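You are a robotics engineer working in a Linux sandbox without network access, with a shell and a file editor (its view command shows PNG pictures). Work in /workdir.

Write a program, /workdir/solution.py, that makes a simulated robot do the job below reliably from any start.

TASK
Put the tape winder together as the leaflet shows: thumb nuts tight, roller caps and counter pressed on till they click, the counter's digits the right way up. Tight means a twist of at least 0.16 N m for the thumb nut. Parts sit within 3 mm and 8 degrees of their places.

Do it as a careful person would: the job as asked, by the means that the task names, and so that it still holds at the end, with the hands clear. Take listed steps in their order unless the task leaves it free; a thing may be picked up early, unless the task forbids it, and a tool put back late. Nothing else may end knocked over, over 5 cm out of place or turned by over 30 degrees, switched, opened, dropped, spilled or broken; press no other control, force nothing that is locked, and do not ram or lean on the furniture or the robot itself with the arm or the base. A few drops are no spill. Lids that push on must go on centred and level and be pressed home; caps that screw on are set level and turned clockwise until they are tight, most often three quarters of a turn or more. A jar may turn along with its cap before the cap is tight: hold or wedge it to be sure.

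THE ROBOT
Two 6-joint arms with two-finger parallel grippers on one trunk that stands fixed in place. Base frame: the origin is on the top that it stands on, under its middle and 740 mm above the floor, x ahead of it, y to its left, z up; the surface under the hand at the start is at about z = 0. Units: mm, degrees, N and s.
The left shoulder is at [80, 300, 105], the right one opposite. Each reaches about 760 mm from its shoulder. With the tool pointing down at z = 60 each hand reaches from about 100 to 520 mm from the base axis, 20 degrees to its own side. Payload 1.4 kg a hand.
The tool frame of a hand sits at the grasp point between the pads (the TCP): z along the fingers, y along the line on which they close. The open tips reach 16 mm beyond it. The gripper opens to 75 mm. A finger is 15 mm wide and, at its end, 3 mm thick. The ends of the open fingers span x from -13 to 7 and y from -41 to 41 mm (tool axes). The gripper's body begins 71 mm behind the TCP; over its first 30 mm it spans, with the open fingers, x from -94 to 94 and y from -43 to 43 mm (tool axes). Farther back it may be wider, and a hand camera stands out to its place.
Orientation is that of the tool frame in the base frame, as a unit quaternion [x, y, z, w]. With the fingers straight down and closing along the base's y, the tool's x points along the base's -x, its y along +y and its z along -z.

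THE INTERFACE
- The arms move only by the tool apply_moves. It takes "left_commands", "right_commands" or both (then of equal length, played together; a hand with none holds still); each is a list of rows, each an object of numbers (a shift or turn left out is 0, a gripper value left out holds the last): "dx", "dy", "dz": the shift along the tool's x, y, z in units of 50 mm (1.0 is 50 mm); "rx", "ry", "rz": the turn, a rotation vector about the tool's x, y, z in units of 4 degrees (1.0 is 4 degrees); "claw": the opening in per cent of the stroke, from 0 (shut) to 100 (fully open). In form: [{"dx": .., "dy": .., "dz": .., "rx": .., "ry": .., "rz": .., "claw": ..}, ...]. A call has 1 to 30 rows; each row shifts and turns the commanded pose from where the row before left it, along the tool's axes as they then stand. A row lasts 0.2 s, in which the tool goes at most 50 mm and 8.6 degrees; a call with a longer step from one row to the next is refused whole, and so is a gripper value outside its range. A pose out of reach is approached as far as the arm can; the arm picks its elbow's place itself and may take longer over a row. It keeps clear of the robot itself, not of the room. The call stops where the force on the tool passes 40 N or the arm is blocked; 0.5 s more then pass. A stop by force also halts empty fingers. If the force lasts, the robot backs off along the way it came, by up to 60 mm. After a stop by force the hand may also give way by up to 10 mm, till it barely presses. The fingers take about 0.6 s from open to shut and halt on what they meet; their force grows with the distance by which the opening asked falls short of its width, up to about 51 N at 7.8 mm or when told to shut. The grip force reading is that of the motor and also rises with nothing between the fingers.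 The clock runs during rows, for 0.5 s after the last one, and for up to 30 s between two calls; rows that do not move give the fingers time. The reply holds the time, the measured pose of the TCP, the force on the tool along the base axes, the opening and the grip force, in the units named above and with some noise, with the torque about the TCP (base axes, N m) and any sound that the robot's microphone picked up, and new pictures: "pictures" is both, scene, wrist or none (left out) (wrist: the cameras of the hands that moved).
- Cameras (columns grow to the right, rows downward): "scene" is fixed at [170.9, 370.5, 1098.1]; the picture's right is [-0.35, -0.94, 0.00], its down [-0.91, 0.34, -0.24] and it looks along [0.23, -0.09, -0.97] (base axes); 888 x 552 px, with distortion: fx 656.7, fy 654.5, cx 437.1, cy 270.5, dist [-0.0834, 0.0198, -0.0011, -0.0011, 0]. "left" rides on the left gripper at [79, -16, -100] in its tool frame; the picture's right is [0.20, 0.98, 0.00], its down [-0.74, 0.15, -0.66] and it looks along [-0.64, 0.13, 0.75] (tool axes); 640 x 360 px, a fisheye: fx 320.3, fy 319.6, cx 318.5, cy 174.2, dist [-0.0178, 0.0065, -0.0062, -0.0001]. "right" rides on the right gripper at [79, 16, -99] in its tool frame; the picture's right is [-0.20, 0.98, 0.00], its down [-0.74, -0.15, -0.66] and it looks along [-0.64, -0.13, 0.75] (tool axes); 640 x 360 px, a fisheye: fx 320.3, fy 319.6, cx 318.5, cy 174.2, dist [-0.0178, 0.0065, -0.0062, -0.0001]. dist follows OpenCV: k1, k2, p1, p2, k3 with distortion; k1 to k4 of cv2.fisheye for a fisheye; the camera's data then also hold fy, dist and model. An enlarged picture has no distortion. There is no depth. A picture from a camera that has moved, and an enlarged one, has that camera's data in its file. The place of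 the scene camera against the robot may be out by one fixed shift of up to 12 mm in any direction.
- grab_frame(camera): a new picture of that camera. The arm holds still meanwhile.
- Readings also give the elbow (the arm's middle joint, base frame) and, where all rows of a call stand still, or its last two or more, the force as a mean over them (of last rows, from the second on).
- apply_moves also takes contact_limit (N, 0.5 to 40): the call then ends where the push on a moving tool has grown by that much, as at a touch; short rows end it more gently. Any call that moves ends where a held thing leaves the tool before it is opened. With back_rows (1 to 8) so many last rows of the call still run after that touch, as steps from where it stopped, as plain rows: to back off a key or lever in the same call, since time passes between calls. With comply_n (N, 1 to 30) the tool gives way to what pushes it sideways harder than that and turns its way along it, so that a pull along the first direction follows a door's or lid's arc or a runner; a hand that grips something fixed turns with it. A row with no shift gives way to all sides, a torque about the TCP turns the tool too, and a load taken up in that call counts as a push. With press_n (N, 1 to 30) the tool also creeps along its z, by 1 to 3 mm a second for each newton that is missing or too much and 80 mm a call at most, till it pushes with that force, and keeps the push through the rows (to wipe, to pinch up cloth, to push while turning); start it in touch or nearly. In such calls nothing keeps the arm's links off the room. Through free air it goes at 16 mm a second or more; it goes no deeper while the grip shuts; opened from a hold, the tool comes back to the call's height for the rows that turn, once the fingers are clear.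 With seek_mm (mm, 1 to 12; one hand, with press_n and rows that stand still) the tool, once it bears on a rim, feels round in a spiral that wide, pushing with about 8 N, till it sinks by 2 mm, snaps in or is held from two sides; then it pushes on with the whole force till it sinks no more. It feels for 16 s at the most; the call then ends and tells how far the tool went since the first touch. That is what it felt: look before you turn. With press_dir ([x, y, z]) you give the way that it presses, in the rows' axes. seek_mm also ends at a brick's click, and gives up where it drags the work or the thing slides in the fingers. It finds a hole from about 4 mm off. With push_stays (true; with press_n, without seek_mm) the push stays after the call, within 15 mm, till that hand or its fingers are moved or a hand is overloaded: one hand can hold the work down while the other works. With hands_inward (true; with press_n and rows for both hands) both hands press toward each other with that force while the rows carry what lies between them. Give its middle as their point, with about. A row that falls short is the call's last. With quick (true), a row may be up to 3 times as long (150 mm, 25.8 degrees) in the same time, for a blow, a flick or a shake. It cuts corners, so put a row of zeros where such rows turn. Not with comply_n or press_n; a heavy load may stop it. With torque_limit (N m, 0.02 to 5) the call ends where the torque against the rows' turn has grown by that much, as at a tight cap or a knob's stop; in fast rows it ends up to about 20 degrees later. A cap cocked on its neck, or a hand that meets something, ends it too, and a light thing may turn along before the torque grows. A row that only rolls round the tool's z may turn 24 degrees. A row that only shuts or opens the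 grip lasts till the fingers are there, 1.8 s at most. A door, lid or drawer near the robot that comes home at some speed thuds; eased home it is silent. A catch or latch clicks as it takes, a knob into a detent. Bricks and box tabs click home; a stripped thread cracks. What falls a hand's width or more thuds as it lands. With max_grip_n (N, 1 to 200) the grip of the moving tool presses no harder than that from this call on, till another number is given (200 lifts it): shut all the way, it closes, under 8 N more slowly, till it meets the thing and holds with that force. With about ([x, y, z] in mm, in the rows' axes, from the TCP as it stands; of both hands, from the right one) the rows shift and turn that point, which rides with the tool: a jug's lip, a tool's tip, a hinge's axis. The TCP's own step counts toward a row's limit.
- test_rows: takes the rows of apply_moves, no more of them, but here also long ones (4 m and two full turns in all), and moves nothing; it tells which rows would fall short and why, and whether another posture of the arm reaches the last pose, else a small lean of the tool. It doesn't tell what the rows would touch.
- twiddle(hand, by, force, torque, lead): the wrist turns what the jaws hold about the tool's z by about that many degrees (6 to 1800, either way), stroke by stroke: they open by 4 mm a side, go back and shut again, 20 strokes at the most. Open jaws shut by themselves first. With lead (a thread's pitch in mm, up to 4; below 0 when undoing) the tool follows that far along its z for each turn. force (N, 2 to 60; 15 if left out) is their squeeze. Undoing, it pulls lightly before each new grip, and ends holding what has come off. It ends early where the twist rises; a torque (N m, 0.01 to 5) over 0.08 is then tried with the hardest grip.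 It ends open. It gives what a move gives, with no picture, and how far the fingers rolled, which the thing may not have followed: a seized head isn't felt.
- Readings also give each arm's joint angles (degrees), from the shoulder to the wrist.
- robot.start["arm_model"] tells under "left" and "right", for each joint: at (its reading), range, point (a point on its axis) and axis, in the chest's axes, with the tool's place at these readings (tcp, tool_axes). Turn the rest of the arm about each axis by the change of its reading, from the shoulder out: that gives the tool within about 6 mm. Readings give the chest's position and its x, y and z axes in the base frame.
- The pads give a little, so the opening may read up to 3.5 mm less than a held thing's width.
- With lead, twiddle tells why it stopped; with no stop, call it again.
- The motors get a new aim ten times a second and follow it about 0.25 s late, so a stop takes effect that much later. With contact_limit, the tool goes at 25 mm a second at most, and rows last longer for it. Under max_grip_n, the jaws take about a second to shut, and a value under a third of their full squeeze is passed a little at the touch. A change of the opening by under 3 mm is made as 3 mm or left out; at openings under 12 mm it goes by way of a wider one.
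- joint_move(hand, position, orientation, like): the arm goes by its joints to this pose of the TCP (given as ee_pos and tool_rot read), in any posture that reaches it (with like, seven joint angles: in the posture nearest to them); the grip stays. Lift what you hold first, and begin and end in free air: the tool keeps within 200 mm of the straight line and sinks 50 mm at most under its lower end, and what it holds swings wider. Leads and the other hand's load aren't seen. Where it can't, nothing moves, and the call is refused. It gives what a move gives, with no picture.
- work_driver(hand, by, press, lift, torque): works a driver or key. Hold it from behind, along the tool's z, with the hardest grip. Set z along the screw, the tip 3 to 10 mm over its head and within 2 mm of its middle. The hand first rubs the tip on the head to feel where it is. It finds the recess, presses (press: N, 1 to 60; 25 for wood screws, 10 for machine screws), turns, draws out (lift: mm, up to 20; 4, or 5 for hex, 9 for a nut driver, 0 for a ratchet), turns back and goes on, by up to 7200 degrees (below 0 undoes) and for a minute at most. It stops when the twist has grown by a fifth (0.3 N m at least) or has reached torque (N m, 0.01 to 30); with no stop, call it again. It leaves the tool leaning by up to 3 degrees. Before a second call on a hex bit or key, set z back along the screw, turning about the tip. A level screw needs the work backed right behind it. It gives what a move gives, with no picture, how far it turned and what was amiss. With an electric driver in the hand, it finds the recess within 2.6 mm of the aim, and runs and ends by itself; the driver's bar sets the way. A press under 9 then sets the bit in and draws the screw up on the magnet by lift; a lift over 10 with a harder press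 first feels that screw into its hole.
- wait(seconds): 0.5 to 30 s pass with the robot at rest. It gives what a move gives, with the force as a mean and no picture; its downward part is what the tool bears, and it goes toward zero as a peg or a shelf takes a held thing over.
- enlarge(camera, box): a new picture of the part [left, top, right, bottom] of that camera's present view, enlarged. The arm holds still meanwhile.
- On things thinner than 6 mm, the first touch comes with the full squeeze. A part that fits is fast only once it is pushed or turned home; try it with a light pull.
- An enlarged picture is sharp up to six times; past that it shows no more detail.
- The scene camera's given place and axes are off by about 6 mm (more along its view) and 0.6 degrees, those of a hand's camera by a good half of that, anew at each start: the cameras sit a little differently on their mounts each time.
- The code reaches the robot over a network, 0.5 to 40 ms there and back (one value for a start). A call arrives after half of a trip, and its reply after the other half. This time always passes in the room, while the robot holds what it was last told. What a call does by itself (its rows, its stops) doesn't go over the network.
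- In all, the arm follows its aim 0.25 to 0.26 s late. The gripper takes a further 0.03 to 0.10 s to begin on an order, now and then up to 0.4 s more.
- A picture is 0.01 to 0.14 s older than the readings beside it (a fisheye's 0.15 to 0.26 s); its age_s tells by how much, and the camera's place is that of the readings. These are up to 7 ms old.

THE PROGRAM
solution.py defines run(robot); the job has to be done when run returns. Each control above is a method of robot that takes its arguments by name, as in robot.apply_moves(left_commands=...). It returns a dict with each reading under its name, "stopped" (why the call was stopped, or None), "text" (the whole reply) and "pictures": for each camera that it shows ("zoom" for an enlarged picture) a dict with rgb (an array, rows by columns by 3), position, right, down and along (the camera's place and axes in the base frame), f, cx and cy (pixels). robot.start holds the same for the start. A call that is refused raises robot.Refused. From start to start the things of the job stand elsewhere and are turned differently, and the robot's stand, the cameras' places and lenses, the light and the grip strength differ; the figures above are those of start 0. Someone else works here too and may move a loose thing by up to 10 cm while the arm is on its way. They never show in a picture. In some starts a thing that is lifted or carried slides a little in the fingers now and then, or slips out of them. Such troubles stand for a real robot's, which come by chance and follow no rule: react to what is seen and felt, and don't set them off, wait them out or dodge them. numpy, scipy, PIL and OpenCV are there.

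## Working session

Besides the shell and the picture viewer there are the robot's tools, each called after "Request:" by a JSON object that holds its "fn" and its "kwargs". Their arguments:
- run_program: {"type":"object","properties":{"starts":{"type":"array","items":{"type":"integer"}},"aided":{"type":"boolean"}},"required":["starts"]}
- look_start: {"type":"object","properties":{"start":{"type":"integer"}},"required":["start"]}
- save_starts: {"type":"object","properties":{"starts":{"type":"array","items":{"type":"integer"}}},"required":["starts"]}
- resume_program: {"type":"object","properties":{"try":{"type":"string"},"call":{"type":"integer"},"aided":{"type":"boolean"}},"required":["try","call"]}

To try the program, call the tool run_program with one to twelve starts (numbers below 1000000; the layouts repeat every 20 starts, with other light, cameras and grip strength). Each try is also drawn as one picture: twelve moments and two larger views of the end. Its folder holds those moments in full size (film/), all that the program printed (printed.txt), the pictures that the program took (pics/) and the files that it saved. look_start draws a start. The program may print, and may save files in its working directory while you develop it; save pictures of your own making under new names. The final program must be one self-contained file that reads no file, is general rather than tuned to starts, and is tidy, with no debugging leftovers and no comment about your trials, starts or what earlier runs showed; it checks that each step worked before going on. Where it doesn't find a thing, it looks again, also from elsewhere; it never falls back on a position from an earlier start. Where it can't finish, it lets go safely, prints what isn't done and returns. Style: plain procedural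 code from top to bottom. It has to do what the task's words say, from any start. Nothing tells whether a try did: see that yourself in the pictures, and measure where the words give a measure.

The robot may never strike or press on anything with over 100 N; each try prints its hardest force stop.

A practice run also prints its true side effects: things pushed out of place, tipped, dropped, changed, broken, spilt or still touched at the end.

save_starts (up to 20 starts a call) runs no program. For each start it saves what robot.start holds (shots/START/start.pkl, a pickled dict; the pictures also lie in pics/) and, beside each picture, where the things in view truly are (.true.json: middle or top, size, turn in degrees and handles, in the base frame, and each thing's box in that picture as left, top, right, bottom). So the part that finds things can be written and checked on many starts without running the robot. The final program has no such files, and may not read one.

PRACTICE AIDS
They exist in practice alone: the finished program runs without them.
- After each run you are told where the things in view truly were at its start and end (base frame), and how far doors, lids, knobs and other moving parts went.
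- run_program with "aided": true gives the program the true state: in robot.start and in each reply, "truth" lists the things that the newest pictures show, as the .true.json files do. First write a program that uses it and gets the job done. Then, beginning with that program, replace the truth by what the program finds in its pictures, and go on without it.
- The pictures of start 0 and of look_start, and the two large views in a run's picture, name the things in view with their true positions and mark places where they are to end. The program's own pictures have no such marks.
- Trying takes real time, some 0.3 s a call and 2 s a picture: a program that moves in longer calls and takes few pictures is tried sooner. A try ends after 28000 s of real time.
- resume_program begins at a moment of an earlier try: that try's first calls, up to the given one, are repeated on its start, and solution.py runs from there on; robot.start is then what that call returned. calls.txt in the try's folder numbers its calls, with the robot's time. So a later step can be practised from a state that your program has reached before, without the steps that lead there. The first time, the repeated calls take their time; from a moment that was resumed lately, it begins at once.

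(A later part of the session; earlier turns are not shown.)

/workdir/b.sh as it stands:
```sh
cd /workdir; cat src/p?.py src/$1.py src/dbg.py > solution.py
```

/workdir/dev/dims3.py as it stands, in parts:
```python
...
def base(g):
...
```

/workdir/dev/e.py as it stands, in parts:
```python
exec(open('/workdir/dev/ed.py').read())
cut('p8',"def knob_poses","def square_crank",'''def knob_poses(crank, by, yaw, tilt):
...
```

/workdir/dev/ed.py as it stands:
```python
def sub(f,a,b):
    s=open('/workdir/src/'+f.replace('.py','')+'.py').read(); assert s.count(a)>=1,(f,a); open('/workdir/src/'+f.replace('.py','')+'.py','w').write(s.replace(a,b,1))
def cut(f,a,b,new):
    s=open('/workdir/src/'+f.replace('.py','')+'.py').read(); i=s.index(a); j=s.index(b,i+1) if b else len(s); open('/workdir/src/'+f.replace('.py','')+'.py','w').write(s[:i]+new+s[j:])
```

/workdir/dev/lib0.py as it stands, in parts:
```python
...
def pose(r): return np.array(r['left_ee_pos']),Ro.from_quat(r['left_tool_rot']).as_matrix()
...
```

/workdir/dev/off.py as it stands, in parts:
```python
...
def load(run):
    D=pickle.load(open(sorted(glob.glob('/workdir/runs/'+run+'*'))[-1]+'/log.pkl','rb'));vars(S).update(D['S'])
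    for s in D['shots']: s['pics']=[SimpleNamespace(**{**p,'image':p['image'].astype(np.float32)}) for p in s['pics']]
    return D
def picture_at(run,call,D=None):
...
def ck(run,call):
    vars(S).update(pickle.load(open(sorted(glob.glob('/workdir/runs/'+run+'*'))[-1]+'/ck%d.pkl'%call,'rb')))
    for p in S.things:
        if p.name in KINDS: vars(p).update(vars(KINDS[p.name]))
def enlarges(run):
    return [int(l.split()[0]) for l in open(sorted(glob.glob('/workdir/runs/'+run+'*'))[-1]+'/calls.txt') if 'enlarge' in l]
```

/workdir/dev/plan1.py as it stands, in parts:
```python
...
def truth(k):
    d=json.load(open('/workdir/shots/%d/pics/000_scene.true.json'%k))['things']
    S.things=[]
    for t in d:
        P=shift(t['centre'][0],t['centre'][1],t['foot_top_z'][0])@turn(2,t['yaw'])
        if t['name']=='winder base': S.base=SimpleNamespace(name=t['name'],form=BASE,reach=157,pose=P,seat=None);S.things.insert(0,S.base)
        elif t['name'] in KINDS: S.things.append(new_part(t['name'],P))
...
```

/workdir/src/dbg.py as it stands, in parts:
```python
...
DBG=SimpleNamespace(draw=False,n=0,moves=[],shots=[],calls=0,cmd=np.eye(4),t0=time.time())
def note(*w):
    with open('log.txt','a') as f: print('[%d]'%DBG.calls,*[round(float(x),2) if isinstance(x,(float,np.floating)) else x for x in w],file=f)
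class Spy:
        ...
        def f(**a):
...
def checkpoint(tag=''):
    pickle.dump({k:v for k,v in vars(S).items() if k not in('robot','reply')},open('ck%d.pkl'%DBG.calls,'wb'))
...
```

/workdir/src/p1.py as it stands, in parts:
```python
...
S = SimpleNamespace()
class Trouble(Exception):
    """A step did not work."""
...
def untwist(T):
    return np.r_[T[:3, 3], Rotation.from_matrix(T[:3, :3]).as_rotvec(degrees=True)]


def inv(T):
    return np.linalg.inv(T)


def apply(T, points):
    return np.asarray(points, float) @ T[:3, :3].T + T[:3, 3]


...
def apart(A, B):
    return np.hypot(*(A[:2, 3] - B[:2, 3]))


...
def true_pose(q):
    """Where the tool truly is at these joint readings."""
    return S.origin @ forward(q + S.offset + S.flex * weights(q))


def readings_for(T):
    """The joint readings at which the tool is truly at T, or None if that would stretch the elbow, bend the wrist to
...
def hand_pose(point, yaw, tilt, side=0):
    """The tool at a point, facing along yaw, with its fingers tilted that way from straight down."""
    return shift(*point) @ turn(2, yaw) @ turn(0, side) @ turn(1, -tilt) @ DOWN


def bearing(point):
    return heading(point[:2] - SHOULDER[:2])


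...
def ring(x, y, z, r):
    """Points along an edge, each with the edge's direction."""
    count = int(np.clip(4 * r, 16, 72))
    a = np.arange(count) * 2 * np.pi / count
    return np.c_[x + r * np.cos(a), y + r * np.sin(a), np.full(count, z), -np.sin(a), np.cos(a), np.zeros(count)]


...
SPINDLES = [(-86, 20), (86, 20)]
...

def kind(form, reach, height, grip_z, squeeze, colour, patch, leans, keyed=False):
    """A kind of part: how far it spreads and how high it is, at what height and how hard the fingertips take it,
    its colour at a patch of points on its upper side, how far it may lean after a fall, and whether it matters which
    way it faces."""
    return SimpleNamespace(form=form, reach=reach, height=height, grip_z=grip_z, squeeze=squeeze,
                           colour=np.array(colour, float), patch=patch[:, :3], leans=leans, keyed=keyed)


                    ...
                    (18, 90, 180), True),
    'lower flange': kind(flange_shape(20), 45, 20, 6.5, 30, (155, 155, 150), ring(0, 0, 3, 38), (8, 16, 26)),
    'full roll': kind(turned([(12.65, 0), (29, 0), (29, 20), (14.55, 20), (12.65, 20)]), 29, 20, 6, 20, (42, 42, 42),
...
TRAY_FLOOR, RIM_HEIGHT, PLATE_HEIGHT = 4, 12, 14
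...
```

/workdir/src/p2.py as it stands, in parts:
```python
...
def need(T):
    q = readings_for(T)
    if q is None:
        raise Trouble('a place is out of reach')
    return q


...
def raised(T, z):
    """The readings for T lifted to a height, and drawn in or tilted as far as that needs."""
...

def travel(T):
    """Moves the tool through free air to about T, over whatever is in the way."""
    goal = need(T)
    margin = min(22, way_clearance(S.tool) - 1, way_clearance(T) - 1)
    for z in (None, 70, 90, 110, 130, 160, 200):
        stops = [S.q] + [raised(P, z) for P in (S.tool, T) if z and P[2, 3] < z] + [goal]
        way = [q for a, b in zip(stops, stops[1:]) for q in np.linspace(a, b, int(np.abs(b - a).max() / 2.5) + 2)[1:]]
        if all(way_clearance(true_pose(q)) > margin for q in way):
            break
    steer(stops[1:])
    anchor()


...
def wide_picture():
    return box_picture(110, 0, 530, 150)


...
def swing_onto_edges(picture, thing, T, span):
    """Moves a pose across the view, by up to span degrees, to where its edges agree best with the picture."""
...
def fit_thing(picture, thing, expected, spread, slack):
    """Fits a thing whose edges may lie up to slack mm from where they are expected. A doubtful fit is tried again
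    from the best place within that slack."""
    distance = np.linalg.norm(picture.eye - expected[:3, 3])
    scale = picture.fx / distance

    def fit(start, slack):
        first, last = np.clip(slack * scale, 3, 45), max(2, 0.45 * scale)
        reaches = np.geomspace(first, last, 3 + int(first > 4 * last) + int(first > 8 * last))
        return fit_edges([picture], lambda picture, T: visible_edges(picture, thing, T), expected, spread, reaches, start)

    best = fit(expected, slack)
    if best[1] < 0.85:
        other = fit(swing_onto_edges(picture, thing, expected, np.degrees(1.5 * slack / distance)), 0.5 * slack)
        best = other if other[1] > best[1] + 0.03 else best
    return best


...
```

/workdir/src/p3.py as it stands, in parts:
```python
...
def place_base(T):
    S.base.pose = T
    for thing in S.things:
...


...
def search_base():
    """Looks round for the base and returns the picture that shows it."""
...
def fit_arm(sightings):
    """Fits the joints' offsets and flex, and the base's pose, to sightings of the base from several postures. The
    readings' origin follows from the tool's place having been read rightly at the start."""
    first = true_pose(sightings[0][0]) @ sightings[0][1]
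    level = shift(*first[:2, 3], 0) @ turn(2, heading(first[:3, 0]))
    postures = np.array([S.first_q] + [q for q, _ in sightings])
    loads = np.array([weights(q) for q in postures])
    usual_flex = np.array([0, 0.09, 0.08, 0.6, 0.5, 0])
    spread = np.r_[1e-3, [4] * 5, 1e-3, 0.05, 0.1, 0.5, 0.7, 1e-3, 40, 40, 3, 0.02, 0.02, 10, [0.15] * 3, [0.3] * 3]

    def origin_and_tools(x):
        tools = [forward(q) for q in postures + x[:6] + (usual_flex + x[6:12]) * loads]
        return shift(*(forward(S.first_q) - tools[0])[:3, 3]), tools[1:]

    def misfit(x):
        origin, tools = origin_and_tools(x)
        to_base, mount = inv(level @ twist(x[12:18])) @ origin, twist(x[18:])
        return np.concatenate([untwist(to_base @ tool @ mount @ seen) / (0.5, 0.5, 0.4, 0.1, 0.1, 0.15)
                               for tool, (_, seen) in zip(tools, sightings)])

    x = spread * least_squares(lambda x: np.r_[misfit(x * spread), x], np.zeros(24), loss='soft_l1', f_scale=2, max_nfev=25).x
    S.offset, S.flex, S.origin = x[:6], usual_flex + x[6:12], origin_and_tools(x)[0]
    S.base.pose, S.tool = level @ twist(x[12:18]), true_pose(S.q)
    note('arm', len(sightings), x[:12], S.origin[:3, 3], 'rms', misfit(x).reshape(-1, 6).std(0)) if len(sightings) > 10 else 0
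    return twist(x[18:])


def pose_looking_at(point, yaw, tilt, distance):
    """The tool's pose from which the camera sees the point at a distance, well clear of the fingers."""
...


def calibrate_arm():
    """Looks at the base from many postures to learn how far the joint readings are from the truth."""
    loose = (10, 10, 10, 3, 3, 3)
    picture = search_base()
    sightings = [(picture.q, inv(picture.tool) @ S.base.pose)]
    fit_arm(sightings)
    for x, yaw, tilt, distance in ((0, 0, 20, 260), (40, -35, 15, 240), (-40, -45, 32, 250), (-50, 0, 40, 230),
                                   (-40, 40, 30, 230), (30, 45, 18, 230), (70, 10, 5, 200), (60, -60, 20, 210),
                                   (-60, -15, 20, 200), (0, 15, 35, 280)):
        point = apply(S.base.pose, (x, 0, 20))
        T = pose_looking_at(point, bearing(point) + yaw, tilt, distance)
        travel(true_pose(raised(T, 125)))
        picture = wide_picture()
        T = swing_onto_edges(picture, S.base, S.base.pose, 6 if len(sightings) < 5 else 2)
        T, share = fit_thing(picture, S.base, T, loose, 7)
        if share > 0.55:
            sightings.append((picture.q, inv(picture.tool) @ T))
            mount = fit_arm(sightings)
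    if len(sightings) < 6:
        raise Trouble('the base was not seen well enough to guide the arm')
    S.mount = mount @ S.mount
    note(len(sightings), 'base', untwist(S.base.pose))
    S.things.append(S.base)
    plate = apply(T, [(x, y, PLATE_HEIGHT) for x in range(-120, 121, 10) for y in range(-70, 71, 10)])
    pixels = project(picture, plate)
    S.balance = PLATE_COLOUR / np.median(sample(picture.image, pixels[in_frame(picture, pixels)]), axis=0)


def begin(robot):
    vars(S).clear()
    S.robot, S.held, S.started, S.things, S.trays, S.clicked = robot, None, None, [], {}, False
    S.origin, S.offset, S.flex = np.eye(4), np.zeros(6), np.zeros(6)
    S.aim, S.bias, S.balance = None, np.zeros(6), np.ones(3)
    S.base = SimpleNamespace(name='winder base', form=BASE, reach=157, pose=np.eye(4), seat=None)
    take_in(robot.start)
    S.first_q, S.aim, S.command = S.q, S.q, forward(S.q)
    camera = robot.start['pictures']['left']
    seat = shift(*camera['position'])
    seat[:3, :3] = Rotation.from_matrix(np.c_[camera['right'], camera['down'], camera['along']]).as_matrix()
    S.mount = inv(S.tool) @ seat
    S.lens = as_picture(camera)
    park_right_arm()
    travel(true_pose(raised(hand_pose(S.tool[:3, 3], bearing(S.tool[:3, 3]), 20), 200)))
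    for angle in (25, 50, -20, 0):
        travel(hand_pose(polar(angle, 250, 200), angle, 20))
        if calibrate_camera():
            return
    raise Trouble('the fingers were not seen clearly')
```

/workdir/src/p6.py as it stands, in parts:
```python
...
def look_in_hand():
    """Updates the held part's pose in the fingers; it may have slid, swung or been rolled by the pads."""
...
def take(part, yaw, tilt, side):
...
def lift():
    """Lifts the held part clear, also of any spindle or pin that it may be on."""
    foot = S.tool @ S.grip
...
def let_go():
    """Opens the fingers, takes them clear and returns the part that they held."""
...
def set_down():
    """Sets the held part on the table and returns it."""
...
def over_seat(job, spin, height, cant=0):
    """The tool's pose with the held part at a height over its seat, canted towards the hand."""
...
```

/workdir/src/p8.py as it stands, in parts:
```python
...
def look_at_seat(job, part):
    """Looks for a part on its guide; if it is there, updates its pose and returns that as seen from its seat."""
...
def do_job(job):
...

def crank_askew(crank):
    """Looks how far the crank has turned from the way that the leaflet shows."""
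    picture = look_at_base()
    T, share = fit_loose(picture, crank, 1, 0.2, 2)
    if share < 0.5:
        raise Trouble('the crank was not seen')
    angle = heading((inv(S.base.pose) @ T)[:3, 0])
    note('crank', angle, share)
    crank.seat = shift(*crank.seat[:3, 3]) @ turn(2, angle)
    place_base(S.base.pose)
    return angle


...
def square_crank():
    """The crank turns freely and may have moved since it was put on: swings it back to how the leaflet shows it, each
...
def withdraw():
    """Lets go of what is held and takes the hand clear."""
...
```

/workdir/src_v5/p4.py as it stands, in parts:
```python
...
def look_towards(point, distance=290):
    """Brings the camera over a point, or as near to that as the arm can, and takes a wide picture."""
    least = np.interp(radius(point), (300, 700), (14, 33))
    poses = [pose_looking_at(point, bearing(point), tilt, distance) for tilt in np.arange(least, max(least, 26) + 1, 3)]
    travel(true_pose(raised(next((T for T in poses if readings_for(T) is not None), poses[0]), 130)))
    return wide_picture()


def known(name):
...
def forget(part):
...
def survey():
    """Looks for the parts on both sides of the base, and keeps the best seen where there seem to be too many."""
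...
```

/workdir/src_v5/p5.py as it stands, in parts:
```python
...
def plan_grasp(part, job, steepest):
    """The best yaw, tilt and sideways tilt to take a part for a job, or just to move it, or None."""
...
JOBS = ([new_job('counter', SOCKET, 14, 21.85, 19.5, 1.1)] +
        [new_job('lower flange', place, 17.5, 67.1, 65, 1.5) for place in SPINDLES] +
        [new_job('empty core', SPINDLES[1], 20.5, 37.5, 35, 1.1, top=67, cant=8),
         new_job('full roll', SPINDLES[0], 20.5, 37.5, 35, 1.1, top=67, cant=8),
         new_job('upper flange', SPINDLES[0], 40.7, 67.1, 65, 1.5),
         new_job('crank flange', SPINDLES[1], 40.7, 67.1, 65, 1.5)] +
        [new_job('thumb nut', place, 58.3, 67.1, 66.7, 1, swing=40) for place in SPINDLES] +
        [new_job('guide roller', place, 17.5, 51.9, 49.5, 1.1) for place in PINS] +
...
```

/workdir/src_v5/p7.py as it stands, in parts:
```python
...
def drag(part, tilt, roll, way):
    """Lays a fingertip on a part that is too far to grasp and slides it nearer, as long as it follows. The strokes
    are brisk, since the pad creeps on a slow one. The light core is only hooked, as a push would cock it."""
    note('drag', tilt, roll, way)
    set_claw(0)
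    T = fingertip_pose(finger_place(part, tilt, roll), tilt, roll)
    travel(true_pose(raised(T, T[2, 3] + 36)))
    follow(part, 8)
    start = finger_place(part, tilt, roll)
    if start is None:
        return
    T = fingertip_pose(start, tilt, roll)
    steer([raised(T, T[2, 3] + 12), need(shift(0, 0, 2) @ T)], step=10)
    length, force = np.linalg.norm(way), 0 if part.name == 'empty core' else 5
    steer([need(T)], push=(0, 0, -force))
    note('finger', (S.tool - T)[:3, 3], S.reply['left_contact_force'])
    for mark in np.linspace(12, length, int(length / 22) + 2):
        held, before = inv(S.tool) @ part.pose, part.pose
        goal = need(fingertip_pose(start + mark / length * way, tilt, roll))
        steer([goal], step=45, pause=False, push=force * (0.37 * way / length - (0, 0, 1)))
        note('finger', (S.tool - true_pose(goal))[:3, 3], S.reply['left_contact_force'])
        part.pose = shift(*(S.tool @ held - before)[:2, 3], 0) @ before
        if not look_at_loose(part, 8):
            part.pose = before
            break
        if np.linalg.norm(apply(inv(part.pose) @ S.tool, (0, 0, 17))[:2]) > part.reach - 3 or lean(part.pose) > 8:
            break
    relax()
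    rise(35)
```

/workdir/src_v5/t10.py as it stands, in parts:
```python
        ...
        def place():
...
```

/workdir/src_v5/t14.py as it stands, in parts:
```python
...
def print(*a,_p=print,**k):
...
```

```bash
cd /workdir && cat src/p6.py; cat src/t0.py src/dbg.py src/t14.py src/t12.py; cat dev/ed.py
```

```text
# ---------------------------------------------------------------- taking a part

def joint_shifts(point, goal):
    """The turns of the waist, shoulder and wrist that bring a point on the hand to a goal, and the way in mm
    that each of them makes up."""
    carried = apply(inv(S.tool), point)
    joints = np.eye(6)[[0, 1, 3]]
    rates = np.array([apply(true_pose(S.q + 0.1 * unit), carried) - point for unit in joints]).T / 0.1
    turns = np.linalg.solve(rates, goal - point)
    return turns[:, None] * joints, turns * np.linalg.norm(rates, axis=0)


def settle(point, goal, tolerances):
    """Brings a point on the hand to a goal. Joints stick and jump, so each one that is too far off backs away and
    creeps in from the same side every time, until it comes to rest near enough."""
    carried = apply(inv(S.tool), point)
    for _ in range(4):
        turns, ways = joint_shifts(apply(S.tool, carried), goal)
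        off = np.abs(ways) > tolerances
        if not off.any():
            return
        moving = turns[off].any(0)
        goal_q = S.q + turns[off].sum(0)
        end = goal_q - SAG + moving * (FRICTION + BACKLASH + S.bias)
        start = end - moving * (2 * (FRICTION + BACKLASH) + RUN_UP)
        run_up = [end - moving * RUN_UP * share for share in np.linspace(0.9, 0, 7)]
        command([start, start] + run_up + [end], 12)
        S.bias = np.clip(S.bias + 0.5 * moving * (goal_q - S.q), -0.5, 0.5)
        note('   settle', ways, '->', joint_shifts(apply(S.tool, carried), goal)[1], S.bias)


def look_at_loose(part, slack):
    """Updates a loose part's pose from a close picture; tells whether it was seen there."""
    picture = close_picture(apply(part.pose, outer_points(part.form)), 2.5 * slack + 10)
    T, share = fit_loose(picture, part, 2.5, 0.2, slack) if lean(part.pose) < 4 else (None, 0)
    if share < 0.7:
        leaning = fit_loose(picture, part, 5, 5, slack)
        T, share = leaning if leaning[1] > share + 0.08 else (T, share)
    seen = share > 0.8 or share > 0.55 and colour_misfit(picture, part, T) < 2.2
    note('loose', part.name, T[:3, 3], 'moved', T[:3, 3] - part.pose[:3, 3], 'lean', lean(T), share, colour_misfit(picture, part, T)) if share else 0
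    if seen:
        part.pose = T
    return seen


def follow(part, slack):
    """Updates a loose part's pose; if it has gone, looks for it and gives up this try."""
    if not look_at_loose(part, slack):
        forget(part)
        rise(40)
        search(part.name, part.pose[:3, 3])
        raise Trouble('the ' + part.name + ' was not where it had been')


def look_in_hand():
    """Updates the held part's pose in the fingers; it may have slid, swung or been rolled by the pads."""
    part, spin = S.held, 2 if S.held.keyed else 0.01
    expected = S.tool @ S.grip
    picture = close_picture(apply(expected, outer_points(part.form)), 25)
    T, share = fit_thing(picture, part, expected, (2, 2, 2, 2, 2, spin), 2.5)
    pinch = hand_pose(apply(S.tool, (0, 0, 10)), heading(S.tool[:3, 1]) - 90, 0)
    for slide in (shift(0, 0, 5), shift(0, 0, -6), turn(1, 10), turn(1, -10), turn(0, 7), turn(0, -7), turn(1, 22),
                  turn(1, -22), shift(0, 0, 10)):
        if share < 0.75:
            other = fit_thing(picture, part, pinch @ slide @ inv(pinch) @ expected, (3, 2, 4, 4, 6, 2 * spin), 3)
            T, share = other if other[1] > share + 0.05 else (T, share)
    note('held', part.name, untwist(inv(expected) @ T), share)
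    if share < 0.5 or not holding():
        raise Trouble('the ' + part.name + ' was not seen in the fingers')
    S.grip = inv(S.tool) @ T


def holding():
    return S.width - 5 < S.gap < S.width + 3


def take(part, yaw, tilt, side):
    S.width, was_fallen = grip_width(part, yaw), fallen(part)
    set_claw(S.width + 18)
    T = grasp_pose(part, yaw, tilt, side)
    travel(true_pose(raised(T, T[2, 3] + part.height - part.grip_z + 18)))
    follow(part, 6)
    if fallen(part) != was_fallen:
        raise Trouble('the ' + part.name + ' does not lie as it seemed to')
    T = grasp_pose(part, yaw, tilt, side)
    steer([raised(T, T[2, 3] + 16), need(shift(0, 0, 4) @ T)], step=12)
    for _ in range(3):
        follow(part, 3)
        goal = grasp_pose(part, yaw, tilt, side)[:3, 3]
        ways = joint_shifts(S.tool[:3, 3], goal)[1]
        if (np.abs(ways) < 2).all():
            break
        settle(S.tool[:3, 3], goal, (1.8, 1.4, 1.6))
        if (np.abs(ways) < 7).all():
            break
    note('grasp miss', untwist(inv(S.tool) @ grasp_pose(part, yaw, tilt, side)))
    set_claw(0, part.squeeze)
    note('gap', S.gap, S.width, S.reply['left_finger_force'])
    if not holding():
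        set_claw(S.width + 18)
        raise Trouble('the fingers did not close on the ' + part.name)
    if not part.keyed:
        part.pose = part.pose @ turn(2, heading(part.pose[:3, :3].T @ S.tool[:3, 1]) - 90)
    S.held, S.grip = part, inv(S.tool) @ part.pose
    S.grip = shift(0, -apply(S.grip, (0, 0, part.grip_z + 5))[1], 0) @ S.grip


def lift():
    """Lifts the held part clear, also of any spindle or pin that it may be on."""
    foot = S.tool @ S.grip
    rise(max(25, (78 - foot[2, 3]) * over_plate(foot)))


def let_go():
    """Opens the fingers, takes them clear and returns the part that they held."""
    part = S.held
    relax()
    part.pose, S.held = S.tool @ S.grip, None
    set_claw(S.width + 12)
    rise(40)
    return part


def set_down():
    """Sets the held part on the table and returns it."""
    T = plan_setting_down()
    note('set down', T[:3, 3], lean(T @ S.grip))
    travel(true_pose(raised(T, T[2, 3] + 25)))
    steer([need(shift(0, 0, 10) @ T), need(shift(0, 0, 2) @ T)], step=5)
    bear((0, 0, -1.5))
    return let_go()


# ---------------------------------------------------------------- putting a part on

def look_at_base():
    """Updates the poses of the base and of all that is on it, and returns the picture."""
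    picture = box_picture(130, 0, 510, 230)
    T, share = fit_thing(picture, S.base, upright(S.base.pose), (3, 3, 1.5, 0.3, 0.3, 1), 3)
    if share < 0.6:
        wider = fit_thing(picture, S.base, upright(S.base.pose), (10, 10, 2, 0.3, 0.3, 4), 9)
        T, share = wider if wider[1] > share + 0.04 else (T, share)
    note('base', untwist(inv(upright(S.base.pose)) @ T), share)
    if share < 0.42:
        rise(40)
        search_base()
        raise Trouble('the base was not where it had been')
    place_base(T)
    return picture


def look_at_work():
    """Updates the poses of the base and of the held part."""
    expected = S.tool @ S.grip
    T, share = fit_thing(look_at_base(), S.held, expected, (0.5, 0.5, 0.5, 0.5, 0.5, 0.5), 1.5)
    note('held?', untwist(inv(expected) @ T), share)
    if share < 0.6 or np.abs(untwist(inv(expected) @ T)).max() > 0.35 or not holding():
        look_in_hand()


def over_seat(job, spin, height, cant=0):
    """The tool's pose with the held part at a height over its seat, canted towards the hand."""
    return S.base.pose @ job.seat @ shift(0, 0, height) @ turn(2, spin) @ turn(1, -cant) @ inv(S.grip)


def off_seat(job):
    """The held part's pose as seen from its seat."""
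    return inv(S.base.pose @ job.seat) @ S.tool @ S.grip


def way_to_mouth(job):
    """A canted ring aims a little short, so that its low side dips past the hub's edge."""
    aim = apply(S.base.pose @ job.seat, (0, 0, job.mouth)) - 0.2 * job.cant * (S.tool @ S.grip)[:3, 0]
    return joint_shifts((S.tool @ S.grip)[:3, 3], aim)


def line_up(job, spin):
    """Brings the held part to where the shoulder alone will lower it onto its guide."""
    steer([need(over_seat(job, spin, job.mouth + 9, job.cant))], step=10)
    for _ in range(6):
        look_at_work()
        turns, ways = way_to_mouth(job)
        askew = angle_between(S.tool, over_seat(job, spin, 0, job.cant))
        note('line up', ways, 'askew', askew)
        if askew > 3:
            steer([need(over_seat(job, spin, job.mouth + 9, job.cant))], step=10)
        elif np.hypot(ways[0], ways[2]) < job.play and ways[1] > 1:
            return
        else:
            goal = true_pose(S.q + turns[0] + turns[2] + turns[1] * (1 - 7 / ways[1])) @ S.grip
            settle((S.tool @ S.grip)[:3, 3], goal[:3, 3], (0.6 * job.play, 3, 0.6 * job.play))
    raise Trouble('the ' + job.name + ' could not be lined up')


def bear(*forces):
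    """Leads the joints so that the held part pushes with each of these forces in turn."""
    leads = [lead_for(S.q, force, S.grip[:3, 3]) for force in forces]
    command([S.q + lead + FRICTION * np.clip(lead, -1, 1) for lead in leads for _ in range(3)], step=12)


def relax():
    command([S.q - SAG] * 2, step=12)


def on_guide(job):
    x, y, z = off_seat(job)[:3, 3]
    return z < job.inside and np.hypot(x, y) < 1.2 + 0.6 * (job.inside - z)


def put_on(job):
    """Carries the held part to its guide and lowers it onto that."""
    lift()
    look_in_hand()
    spin = plan_placing(S.held, S.grip, S.gap, job)[1]
    if spin is None:
        raise Trouble('the ' + job.name + ' cannot be put on as it lies in the fingers')
    travel(true_pose(raised(over_seat(job, spin, job.top + 16), 0)))
    look_at_work()
    if job.top > job.mouth:
        steer([need(over_seat(job, spin, job.top + 7))], step=10)
    for _ in range(6):
        line_up(job, spin)
        turns, ways = way_to_mouth(job)
        steer([S.q + turns[1] * (1 + 8 / ways[1])], step=3)
        for force in (4, 6, 6):
            if job.cant and (force == 4 or off_seat(job)[2, 3] > job.inside - 2.5):
                bear(2.5 * (S.tool @ S.grip)[:3, 0] + (0, 0, -force))
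                note('   bear', untwist(off_seat(job)))
        if off_seat(job)[2, 3] > job.inside - 2.5:
            look_at_work()
        note('lowered', untwist(off_seat(job)), 'inside', job.inside, S.reply['left_contact_force'])
        if on_guide(job):
            return
    raise Trouble('the ' + job.name + ' did not find its guide')


def spin_on_seat(job):
    return heading(off_seat(job)[:3, 0])


def slide_home(job):
    """Lowers the held part along its guide, and jiggles it where it sticks."""
    spin = 0 if S.held.keyed else spin_on_seat(job)
    for _ in range(9):
        height = off_seat(job)[2, 3]
        heights = np.linspace(height, max(height - 14, 0), 4)[1:]
        steer([need(over_seat(job, spin, z)) for z in heights], step=5, pause=False, push=(0, 0, -3))
        note('down', untwist(off_seat(job)), S.reply['left_contact_force'])
        if off_seat(job)[2, 3] < 2:
            return
        if off_seat(job)[2, 3] > height - 2:
            bear((3, 0, -2), (-3, 0, -2), (0, 3, -2), (0, -3, -2), (0, 0, -2))


def press_home(job):
    """Presses the held part down, harder and harder, till it clicks. Only later attempts go up to the hardest push."""
    spin = 0 if S.held.keyed else spin_on_seat(job)
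    steer([need(over_seat(job, spin, max(off_seat(job)[2, 3] - 4, 1)))], step=5, pause=False, push=(0, 0, -3))
    set_claw(0)
    for force in range(11, min(32 + 4 * S.attempt, 44), 4):
        if S.clicked:
            return
        bear((0, 0, -force))
        note('press', force, S.reply['left_contact_force'], untwist(off_seat(job)))
    if not S.clicked:
        raise Trouble('the ' + job.name + ' did not click')


def stroke_ends(job, spin):
    """How far the hand can swing round the held nut to both sides."""
    def free(spin):
        return all(within_reach(T) and clearance(T, S.width + 12, S.held) > 4
                   for T in (over_seat(job, spin, 0), over_seat(job, spin, job.mouth)))

    first = last = spin
    while first < spin + 60 and free(first + 10):
        first += 10
    while last > spin - 60 and free(last - 10):
        last -= 10
    return first, last


def regrip(job, grip, spin, height, force):
    """Opens the fingers, swings them back round the nut and shuts them again."""
    relax()
    set_claw(S.width + 12)
    S.grip = grip
    spins = np.linspace(spin - (spin - spin_on_seat(job)) % 360, spin, 14)[1:]
    steer([need(over_seat(job, turned_to, height)) for turned_to in spins], pause=False)
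    set_claw(0, force)
    S.grip = inv(S.tool) @ S.base.pose @ job.seat @ shift(0, 0, height) @ turn(2, spin)
    if not holding():
        raise Trouble('the fingers did not close on the thumb nut')


def screw_home(job):
    """Turns the held nut clockwise, stroke by stroke, till it resists at its seat, and then tightens it."""
    grip, spin, height = S.grip, spin_on_seat(job), off_seat(job)[2, 3]
    first, last = stroke_ends(job, spin)
    set_claw(0, 14)
    for stroke in range(int(4000 / max(first - last, 40))):
        try:
            steer([need(over_seat(job, turned_to, height)) for turned_to in np.arange(spin - 5, last - 1, -5)],
                  pause=False, push=(0, 0, -3), torque_limit=0.18)
            height -= THREAD_PITCH * (spin - last) / 360
            resists = False
        except Stop:
            resists = 'torque' in S.reply['stopped']
        if resists or stroke % 4 == 0:
            relax()
            look_at_work()
            note('stroke', stroke, first - last, 'expected', height, untwist(off_seat(job)), resists)
            height = off_seat(job)[2, 3]
        if (resists or height < -0.2) and height < 1:
            regrip(job, grip, spin_on_seat(job) + max(wrap(first - 10 - spin_on_seat(job)), 1), height, 40)
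            if tighten(job, height, last):
                return
        spin = first
        regrip(job, grip, spin, height, 14)
    raise Trouble('the thumb nut did not come tight')


def tighten(job, height, last):
    """Turns the nut on in small steps till the twist is well over what is asked, or the stroke is used up."""
    spin = spin_on_seat(job)
    for turned_to in spin - np.arange(1.5, min((spin - last) % 360, 45), 1.5):
        steer([need(over_seat(job, turned_to, height))], pause=False, push=(0, 0, -2))
        twist_on_nut = S.reply['left_wrist_torque'][2]
        note('   tighten', turned_to, spin_on_seat(job), twist_on_nut, (S.aim - S.q)[5])
        if twist_on_nut > TIGHT and (S.q - S.aim)[5] * STIFFNESS[5] > TIGHT:
            return True
    return False
_do_job=do_job
def do_job(job):
    DBG.draw=True
    _do_job(job)


# ================= development hooks
import pickle,time,traceback
np.set_printoptions(precision=2,suppress=True,linewidth=200)
DBG=SimpleNamespace(draw=False,n=0,moves=[],shots=[],calls=0,cmd=np.eye(4),t0=time.time())
def note(*w):
    with open('log.txt','a') as f: print('[%d]'%DBG.calls,*[round(float(x),2) if isinstance(x,(float,np.floating)) else x for x in w],file=f)
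class Spy:
    def __init__(s,r): s.r=r;s.start=r.start;s.Refused=r.Refused
    def __getattr__(s,k):
        def f(**a):
            DBG.calls+=1
            for r in a.get('left_commands',[]): DBG.cmd=DBG.cmd@twist([r.get(n,0)*u for n,u in zip(('dx','dy','dz','rx','ry','rz'),(50,50,50,4,4,4))])
            o=getattr(s.r,k)(**a)
            if k not in('enlarge','grab_frame','test_rows'):
                L=[l for l in o['text'].split('\n') if l.strip() and not l.startswith(('left joints','right joints','left_','right_','chest','t:','stops so far'))]
                if 0: pass
                elif L: note('   >>',k,{x:y for x,y in a.items() if 'commands' not in x},'|',' / '.join(L))
            return o
        return f
_take_in=take_in
def take_in(r):
    _take_in(r)
    DBG.moves.append(dict(cmd=DBG.cmd,raw=np.delete(r['left_joint angles'],2),pos=r['left_ee_pos'],rot=r['left_tool_rot'],call=DBG.calls,t=r['t'],aim=(S.q if S.aim is None else S.aim).copy(),q=S.q.copy(),tool=S.tool,F=r['left_contact_force'],M=r['left_wrist_torque'],gap=S.gap,gf=r['left_finger_force'],stopped=r['stopped'],held=S.held.name if S.held else None))
def overlay(picture,T,edges,tag):
    img=picture.image.astype(np.uint8).copy();k=1.5
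    img=cv2.resize(img,None,fx=k,fy=k,interpolation=cv2.INTER_CUBIC)
    if len(edges):
        for u in project(picture,apply(T,edges[:,:3])): cv2.circle(img,tuple(np.round(((u+.5)*k-.5)*16).astype(int).tolist()),14,(255,0,255),-1,cv2.LINE_AA,4)
    cv2.putText(img,'%d c%d %s'%(DBG.n,DBG.calls,tag),(4,22),0,.8,(255,255,0),2,cv2.LINE_AA)
    cv2.imwrite('v%04d_c%d.jpg'%(DBG.n,DBG.calls),img[...,::-1],[1,88]);DBG.n+=1
_fit_thing=fit_thing
def fit_thing(picture,thing,expected,spread,slack):
    T,share=_fit_thing(picture,thing,expected,spread,slack);pictures=[picture]
    if getattr(DBG,'draw',True):
        for p in pictures: overlay(p,T,visible_edges(p,thing,T),'%s %.2f'%(thing.name,share))
        if getattr(DBG,'keep',False): DBG.shots.append(dict(call=DBG.calls,name=thing.name,T=T,expected=expected,share=share,held=thing is S.held,pics=[{**{k:v for k,v in vars(p).items() if not k.startswith('tensor')},'image':p.image.round().astype(np.uint8)} for p in pictures]))
    return T,share
def checkpoint(tag=''):
    pickle.dump({k:v for k,v in vars(S).items() if k not in('robot','reply')},open('ck%d.pkl'%DBG.calls,'wb'))
def restore(robot,run,call):
    import glob
    d=glob.glob('/workdir/runs/%s*'%run)[0];c=max(k for k in (int(f.split('/ck')[1][:-4]) for f in glob.glob(d+'/ck*.pkl')) if k<=call)
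    S.origin=np.eye(4);vars(S).update(pickle.load(open(d+'/ck%d.pkl'%c,'rb')));S.robot=robot;S.reply=robot.start;DBG.calls=call;DBG.draw=DBG.keep=True;S.command=getattr(S,'command',forward(S.aim));S.started=getattr(S,'started',None);S.clicked=getattr(S,'clicked',False)
    S.base.form=BASE
    if not hasattr(S,'trays'): S.trays={0:S.base.pose@shift(-285,76,0),1:S.base.pose@shift(285,76,0)}
    if c!=call:
        S.aim=[m for m in pickle.load(open(d+'/log.pkl','rb'))['moves'] if m['call']<=call][-1]['aim'];take_in(robot.start);anchor()
    for p in S.things:
        if p.name in KINDS: vars(p).update(vars(KINDS[p.name]))
_run=run
def run(robot):
    try: _run(Spy(robot))
    except Exception: note(traceback.format_exc());print(traceback.format_exc()[-600:])
    note('real s',time.time()-DBG.t0,'sim t',S.reply['t'])
    pickle.dump(dict(moves=DBG.moves,shots=DBG.shots,S={k:v for k,v in vars(S).items() if k not in('robot','reply')}),open('log.pkl','wb'))
_do_job=do_job
DROP=SimpleNamespace(todo=False,rng=None)
def do_job(job):
    DBG.draw=True;DROP.todo=True
    DROP.rng=DROP.rng or np.random.default_rng(int(abs(S.base.pose[0,3])*1000))
    try: _do_job(job)
    except Trouble as t:
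        note('FAILED JOB',job.name);print('FAILED',job.name)
        if S.held: let_go()
        if 'flange' in job.name or job.name=='guide roller': raise
def screw_home(job): pass
_seated=seated
def seated(job,part): return True if job.name=='thumb nut' else _seated(job,part)
_lift=lift
def lift():
    _lift()
    if DROP.todo:
        DROP.todo=False;r=DROP.rng
        q=raised(S.tool,S.tool[2,3]+r.uniform(8,30));way=readings_for(hand_pose(apply(S.base.pose,(0,0,90)),0,20))-q
        w=way*r.uniform(0,.22)
        rows=[row_towards(forward(q)),row_towards(forward(q+w*.33)),dict(row_towards(forward(q+w*.66)),claw=(S.width+7)/.75),row_towards(forward(q+w))]
        note('DROP',S.held.name,(true_pose(q+w*.8)@S.grip)[:3,3])
        try: take_in(S.robot.apply_moves(left_commands=rows))
        except S.robot.Refused: set_claw(S.width+7)
        S.aim=S.q;anchor();set_claw(0,20)
        raise Stop('dropped on purpose')
def print(*a,_p=print,**k):
    if k or 'on purpose' not in str(a[-1]): _p(*a,**k)
_do_job=do_job
def do_job(job):
    DBG.draw=True
    _do_job(job)
def screw_home(job): pass
_seated=seated
def seated(job,part): return True if job.name=='thumb nut' else _seated(job,part)
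def sub(f,a,b):
    s=open('/workdir/src/'+f.replace('.py','')+'.py').read(); assert s.count(a)>=1,(f,a); open('/workdir/src/'+f.replace('.py','')+'.py','w').write(s.replace(a,b,1))
def cut(f,a,b,new):
    s=open('/workdir/src/'+f.replace('.py','')+'.py').read(); i=s.index(a); j=s.index(b,i+1) if b else len(s); open('/workdir/src/'+f.replace('.py','')+'.py','w').write(s[:i]+new+s[j:])
```

```bash
cd /workdir && sh b.sh t0 && cp -r src src_v6 && cat dev/q8.py && cat dev/off.py && ls runs | tail -12 && cat LL
```

```text
exec(open('/workdir/dev/off.py').read())
DBG.draw=False
out={}
for s in (40,43,44,46,47,48,49,50):
    run='043_start%d'%s;D=load(run)
    c=min(int(f.split('/ck')[1][:-4]) for f in glob.glob('/workdir/runs/%s/ck*.pkl'%run));ck(run,c)
    things=S.things;S.things=[];sg=[]
    for call in [e for e in enlarges(run) if 12<e<c][:11]:
        p=picture_at(run,call,D)
        T,sh=fit_thing(p,S.base,S.base.pose,(10,10,10,3,3,3),4)
        sg.append((p.q,inv(p.tool)@T,sh))
    out[s]=dict(sg=sg,q0=D['moves'][0]['q'],offset=S.offset,flex=S.flex,base=S.base.pose)
    print(s,[round(x[2],2) for x in sg],[round(x[0][2]) for x in sg])
pickle.dump(out,open('/workdir/dev/sight.pkl','wb'))
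import glob,os,sys,pickle,time,json
sys.path.insert(0,'/workdir/dev');from sheet import sheet
src=''.join(open(f).read() for f in sorted(glob.glob('/workdir/src/p?.py')))+'\nif "run" not in globals():\n    def run(r): pass\n'+open('/workdir/src/dbg.py').read()
exec(src)
def note(*w): print(*[round(float(x),2) if isinstance(x,(float,np.floating)) else x for x in w])
os.makedirs('/workdir/runs/off',exist_ok=True);os.chdir('/workdir/runs/off')
S.origin=np.eye(4)
def load(run):
    D=pickle.load(open(sorted(glob.glob('/workdir/runs/'+run+'*'))[-1]+'/log.pkl','rb'));vars(S).update(D['S'])
    for s in D['shots']: s['pics']=[SimpleNamespace(**{**p,'image':p['image'].astype(np.float32)}) for p in s['pics']]
    return D
def picture_at(run,call,D=None):
    d=sorted(glob.glob('/workdir/runs/'+run+'*'))[-1]
    calls=[int(l.split()[0]) for l in open(d+'/calls.txt') if 'enlarge' in l]
    fs=sorted(glob.glob(d+'/pics/*zoom.png'),key=lambda f:int(os.path.basename(f).split('_')[0]))
    calls=calls[len(calls)-len(fs):]
    f=fs[calls.index(call)];j=json.load(open(f[:-3]+'json'));j['rgb']=cv2.imread(f)[...,::-1]
    m=[m for m in (D or pickle.load(open(d+'/log.pkl','rb')))['moves'] if m['call']<=call][-1]
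    S.q,S.gap=m['q'],m['gap'];S.tool=true_pose(S.q)
    return as_picture(j)
def ck(run,call):
    vars(S).update(pickle.load(open(sorted(glob.glob('/workdir/runs/'+run+'*'))[-1]+'/ck%d.pkl'%call,'rb')))
    for p in S.things:
        if p.name in KINDS: vars(p).update(vars(KINDS[p.name]))
def enlarges(run):
    return [int(l.split()[0]) for l in open(sorted(glob.glob('/workdir/runs/'+run+'*'))[-1]+'/calls.txt') if 'enlarge' in l]
045_start40
046_start48
047_start48
048_start48
049_start51
049_start54
049_start56
049_start60
049_start68
049_start70
050_start68
off
#!/bin/bash
# LL run from to
sed 's/np.float64//g' /workdir/runs/$1*/log.txt | grep -v 'settle\|found\|stops so far\|stray?\|joint_move' | awk -v a=$2 -v b=$3 '{n=substr($1,2)+0} n>=a && n<=b' | sed -E 's/([0-9]\.[0-9]{2})[0-9]+/\1/g; s/ +/ /g' | cut -c1-${4:-150}
```

```bash
cd /workdir && cat > dev/q9.py <<'EOF'
exec(open('/workdir/dev/off.py').read())
DBG.draw=False
run='049_start60';D=load(run)
c=min(int(f.split('/ck')[1][:-4]) for f in glob.glob('/workdir/runs/%s/ck*.pkl'%run));ck(run,c)
things=S.things;S.things=[];sg=[]
print([e for e in enlarges(run) if e<c])
for call in [e for e in enlarges(run) if 12<e<c][:11]:
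    p=picture_at(run,call,D)
    T,sh=fit_thing(p,S.base,S.base.pose,(10,10,10,3,3,3),4)
    T2,sh2=fit_thing(p,S.base,swing_onto_edges(p,S.base,S.base.pose,3),(10,10,10,3,3,3),7)
    print(call,p.q.round(0),untwist(inv(S.base.pose)@T),round(sh,2),untwist(inv(S.base.pose)@T2),round(sh2,2))
EOF
python3 dev/q9.py; ./LL 049_start60 0 60 220 | head -30
```

```text
[7, 9, 11, 14, 17, 20, 23, 26, 29, 32, 35, 38, 41, 44, 47, 50, 53]
14 [  0. -11.  97.  74.  90.   1.] [-0.04 -0.27  0.6  -0.05  0.41  0.03] 0.81 [-0.03 -0.28  0.6  -0.06  0.41  0.04] 0.81
17 [-1.  1. 94. 58. 88. -1.] [ 0.9  -0.41 -0.02 -0.12  0.04 -0.08] 0.83 [ 0.9  -0.41 -0.02 -0.12  0.04 -0.08] 0.83
20 [  2.   6.  90.  65.  79. -38.] [ 0.03 -0.4   0.21  0.12 -0.01  0.02] 0.82 [ 0.03 -0.4   0.21  0.12 -0.01  0.02] 0.82
23 [-20.   3.  97.  55.  62. -57.] [-0.47  0.71  0.53 -0.08  0.08 -0.06] 0.81 [-0.47  0.71  0.53 -0.08  0.08 -0.06] 0.81
26 [ -7. -16. 124.  24.  87.  -2.] [ 0.35  0.22  0.6  -0.03 -0.02 -0.08] 0.76 [ 0.35  0.22  0.6  -0.04 -0.02 -0.08] 0.76
29 [  5.   2. 100.  49. 111.  44.] [ 0.14  0.41  0.01 -0.03  0.03  0.05] 0.81 [ 0.14  0.41  0.01 -0.03  0.04  0.05] 0.81
32 [  7.   5.  93.  62. 103.  46.] [ 0.42  0.12 -0.04 -0.01  0.08  0.02] 0.84 [ 0.41  0.12 -0.04 -0.01  0.07  0.03] 0.84
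35 [ 7. 17. 83. 68. 90.  8.] [ 0.4  -0.17  0.1   0.03  0.06  0.07] 0.84 [ 0.4  -0.17  0.1   0.03  0.06  0.07] 0.84
38 [  3.   5.  97.  62.  71. -63.] [-0.7  -0.9   0.19 -0.1  -0.28  0.08] 0.79 [-0.69 -0.91  0.19 -0.11 -0.28  0.08] 0.79
41 [ -9.  17.  83.  53.  83. -17.] [-0.68 -0.01 -0.77 -0.12  0.13  0.12] 0.8 [-0.68 -0.01 -0.77 -0.12  0.13  0.12] 0.8
44 [ 11. -22. 116.  47. 104.  21.] [ 0.05 -0.88 -0.05 -0.    0.11 -0.01] 0.82 [ 0.04 -0.88 -0.05 -0.    0.11 -0.01] 0.82
[11] fingers [-5.22 1.46 2.45 0.27 0.1 -0.18] 0.96
[14] base guesses [(0.26), (0.56)]
[44] arm 11 [ 0. -1.15 -1.39 7.51 0.5 0.25 -0. 0.02 0.09 -0.12 -0.59 -0. ] [29.09 -1.5 -9.97] rms [0.98 2.24 4.27 2.77 2.4 0.5 ]
[44] 11 base [ 437.45 299.16 -1.81 0. 0.01 -130.72]
[47] tray [688.98 449.77 0. 0. 0. 45. ] 0.46
[50] tray [278.07 34.97 0. 0. 0. 54. ] 0.35
[56] ===== counter None
[56] plan counter ((-44.85), 22, 10) 30.48
[60] loose counter [598.52 435.66 0.89] moved [ 2.33 2. -1.09] lean 0.18 0.87 0.31
```

```bash
cd /workdir && cat > dev/e60.py <<'EOF'
exec(open('/workdir/dev/ed.py').read())
# travel lifts its goal itself
sub('p2','''def travel(T):
    """Moves the tool through free air to about T, over whatever is in the way."""
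    goal = need(T)
''','''def travel(T, height=0):
    """Moves the tool through free air, over whatever is in the way, to about T lifted to a height."""
    goal = raised(T, height)
    T = true_pose(goal)
''')
sub('p3','travel(true_pose(raised(T, 125)))','travel(T, 125)')
sub('p3','travel(true_pose(raised(hand_pose(S.tool[:3, 3], bearing(S.tool[:3, 3]), 20), 200)))','travel(hand_pose(S.tool[:3, 3], bearing(S.tool[:3, 3]), 20), 200)')
sub('p4','travel(true_pose(raised(next((T for T in poses if readings_for(T) is not None), poses[0]), 130)))','travel(next((T for T in poses if readings_for(T) is not None), poses[0]), 130)')
sub('p5','travel(true_pose(raised(T, T[2, 3] + 36)))','travel(T, T[2, 3] + 36)')
sub('p6','travel(true_pose(raised(T, T[2, 3] + part.height - part.grip_z + 18)))','travel(T, T[2, 3] + part.height - part.grip_z + 18)')
sub('p6','travel(true_pose(raised(T, T[2, 3] + 25)))','travel(T, T[2, 3] + 25)')
sub('p6','travel(true_pose(raised(over_seat(job, spin, job.top + 16), 0)))','travel(over_seat(job, spin, job.top + 16))')
# shiny flange
sub('p1','''def kind(form, reach, height, grip_z, squeeze, colour, patch, leans, keyed=False):
    """A kind of part: how far it spreads and how high it is, at what height and how hard the fingertips take it,
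    its colour at a patch of points on its upper side, how far it may lean after a fall, and whether it matters which
    way it faces."""
    return SimpleNamespace(form=form, reach=reach, height=height, grip_z=grip_z, squeeze=squeeze,
                           colour=np.array(colour, float), patch=patch[:, :3], leans=leans, keyed=keyed)
''','''def kind(form, reach, height, grip_z, squeeze, colour, patch, leans, keyed=False, plain=1):
    """A kind of part: how far it spreads and how high it is, at what height and how hard the fingertips take it,
    its colour at a patch of points on its upper side, how far it may lean after a fall, whether it matters which
    way it faces, and what share of its edges its shine leaves plain to see."""
    return SimpleNamespace(form=form, reach=reach, height=height, grip_z=grip_z, squeeze=squeeze, leans=leans,
                           colour=np.array(colour, float), patch=patch[:, :3], keyed=keyed, plain=plain)
''')
sub('p1',"ring(0, 0, 3, 38), (8, 16, 26)),","ring(0, 0, 3, 38), (8, 16, 26),\n                         plain=0.85),")
sub('p2','''        best = other if other[1] > best[1] + 0.03 else best
    return best
''','''        best = other if other[1] > best[1] + 0.03 else best
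    return best[0], best[1] / thing.plain
''')
sub('p3',"reach=157, pose=np.eye(4), seat=None)","reach=157, plain=1, pose=np.eye(4), seat=None)")
# calibration keeps only the clear sightings
cut('p3','def calibrate_arm():','    S.mount = mount @ S.mount','''def sight_base(picture, span):
    """The joint readings of a picture, the base's pose in it as seen from the tool, and how well that fits."""
    T = swing_onto_edges(picture, S.base, S.base.pose, span)
    T, share = fit_thing(picture, S.base, T, (10, 10, 10, 3, 3, 3), 7)
    return SimpleNamespace(q=picture.q, seen=inv(picture.tool) @ T, share=share)


def calibrate_arm():
    """Looks at the base from many postures to learn how far the joint readings are from the truth."""
    sightings = [sight_base(search_base(), 2)]
    fit_arm(sightings)
    for x, yaw, tilt, distance in ((0, 0, 20, 260), (40, -35, 15, 240), (-40, -45, 32, 250), (-50, 0, 40, 230),
                                   (-40, 40, 30, 230), (30, 45, 18, 230), (70, 10, 5, 200), (60, -60, 20, 210),
                                   (-60, -15, 20, 200), (0, 15, 35, 280)):
        point = apply(S.base.pose, (x, 0, 20))
        travel(pose_looking_at(point, bearing(point) + yaw, tilt, distance), 125)
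        picture = wide_picture()
        sightings.append(sight_base(picture, 6 if len(sightings) < 5 else 2))
        note('sighting', sightings[-1].share)
        best = max(sighting.share for sighting in sightings)
        sightings = [sighting for sighting in sightings if sighting.share > best - 0.17]
        mount = fit_arm(sightings)
    if len(sightings) < 6 or best < 0.6:
        raise Trouble('the base was not seen well enough to guide the arm')
''')
sub('p3','plate = apply(T, [(x, y, PLATE_HEIGHT)','plate = apply(S.base.pose, [(x, y, PLATE_HEIGHT)')
sub('p3','first = true_pose(sightings[0][0]) @ sightings[0][1]','first = true_pose(sightings[0].q) @ sightings[0].seen')
sub('p3','[q for q, _ in sightings]','[sighting.q for sighting in sightings]')
sub('p3','''untwist(to_base @ tool @ mount @ seen) / (0.5, 0.5, 0.4, 0.1, 0.1, 0.15)
                               for tool, (_, seen) in zip(tools, sightings)])''','''untwist(to_base @ tool @ mount @ sighting.seen) / (0.5, 0.5, 0.4, 0.1, 0.1, 0.15)
                               for tool, sighting in zip(tools, sightings)])''')
sub('p3',"if len(sightings) > 10 else 0","if len(sightings) > 9 else 0")
# nut order, and the check of the part below
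sub('p5',"swing=40) for place in SPINDLES]","swing=40) for place in SPINDLES[::-1]]")
sub('p8','def crank_askew(crank):','''def job_below(job):
    """The job whose part lies right under this job's part, or None."""
    stack = [other for other in JOBS if apart(other.seat, job.seat) < 1 and other.seat[2, 3] < job.seat[2, 3]]
    return max(stack, default=None, key=lambda other: other.seat[2, 3])


def has_gone(job):
    """Looks from several distances for the part of a finished job, and forgets it if it has left its place."""
    part = next(part for part in known(job.name) if part.seat is not None and apart(part.seat, job.seat) < 1)
    for distance in (200, 260, 230):
        try:
            look_towards(apply(S.base.pose @ job.seat, (0, 0, 0)), distance)
            if look_at_seat(job, part) is not None:
                return False
        except Trouble as trouble:
            print('Trying again:', trouble)
    forget(part)
    return True


def crank_askew(crank):''')
cut('p8','def run(robot):',None,'''def assemble(left):
    """Works off the list of jobs. Before a part is covered by the next one, it is checked and, if need be, put on anew."""
    for _ in range(len(left) + 6):
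        job, below = left[0], job_below(left[0])
        note('=====', job.name, checkpoint(job.name))
        if below and has_gone(below):
            print('The', below.name, 'has left its place.')
            left.insert(0, below)
            continue
        do_job(job)
        left.pop(0)
        if not left:
            return
        if job.name == 'thumb nut' and left[0].name != job.name:
            square_crank()
    raise Trouble('parts keep leaving their places')


def run(robot):
    left, squared = list(JOBS), False
    try:
        begin(robot)
        calibrate_arm()
        survey()
        assemble(left)
        note('=====', 'crank', checkpoint())
        squared = square_crank()
    except (Trouble, robot.Refused) as trouble:
        print('Giving up:', trouble)
    withdraw()
    names = [job.name for job in left] + ['direction of the crank'] * (not squared)
    print('Not done: ' + ', '.join(names) if names else 'The tape winder is put together.')
''')
EOF
python3 dev/e60.py && grep -n "true_pose(raised" src/p?.py; sed -i 's/    S.base.form=BASE$/    S.base.form=BASE;S.base.plain=1/' src/dbg.py; sh b.sh t0 && python3 -c "import solution"
```

```text
Traceback (most recent call last):
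  File "/workdir/dev/e60.py", line 14, in <module>
    sub('p5','travel(true_pose(raised(T, T[2, 3] + 36)))','travel(T, T[2, 3] + 36)')
    ~~~^^^^^^^^^^^^^^^^^^^^^^^^^^^^^^^^^^^^^^^^^^^^^^^^^^^^^^^^^^^^^^^^^^^^^^^^^^^^^
  File "<string>", line 2, in sub
AssertionError: ('p5', 'travel(true_pose(raised(T, T[2, 3] + 36)))')
```

```bash
cd /workdir && cp src_v6/p?.py src/ && sed -i "s/sub('p5','travel(true_pose(raised(T, T\[2, 3\] + 36/sub('p7','travel(true_pose(raised(T, T[2, 3] + 36/" dev/e60.py && python3 dev/e60.py && grep -n "true_pose(raised" src/p?.py; sh b.sh t0 && python3 -c "import solution"; grep -n "plain" src/dbg.py
```

```text
46:    S.base.form=BASE;S.base.plain=1
```

```bash
cd /workdir && cat > src/t19.py <<'EOF'
_do_job=do_job
GONE=SimpleNamespace(todo=None)
def do_job(job):
    DBG.draw=True
    if GONE.todo is None:
        k=int(abs(S.base.pose[0,3])*10)%2
        GONE.todo=[JOBS[i] for i in ((1,3,6,9),(2,4,5,10))[k]]
    _do_job(job)
    if any(j is job for j in GONE.todo):
        GONE.todo=[j for j in GONE.todo if j is not job]
        part=next(p for p in known(job.name) if p.seat is job.seat)
        seat,part.seat,S.started=part.seat,None,None
        try:
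            take(part,*plan_grasp(part,None,46));lift();look_in_hand();set_down()
            note('REMOVED',job.name);print('removed',job.name)
        except Trouble as t:
            note('removal failed',t);print('removal failed',t)
            if S.held: let_go()
        part.seat=seat;place_base(S.base.pose)
def screw_home(job): pass
_seated=seated
def seated(job,part): return True if job.name=='thumb nut' else _seated(job,part)
EOF
sh b.sh t19
```

```text
(no output)
```

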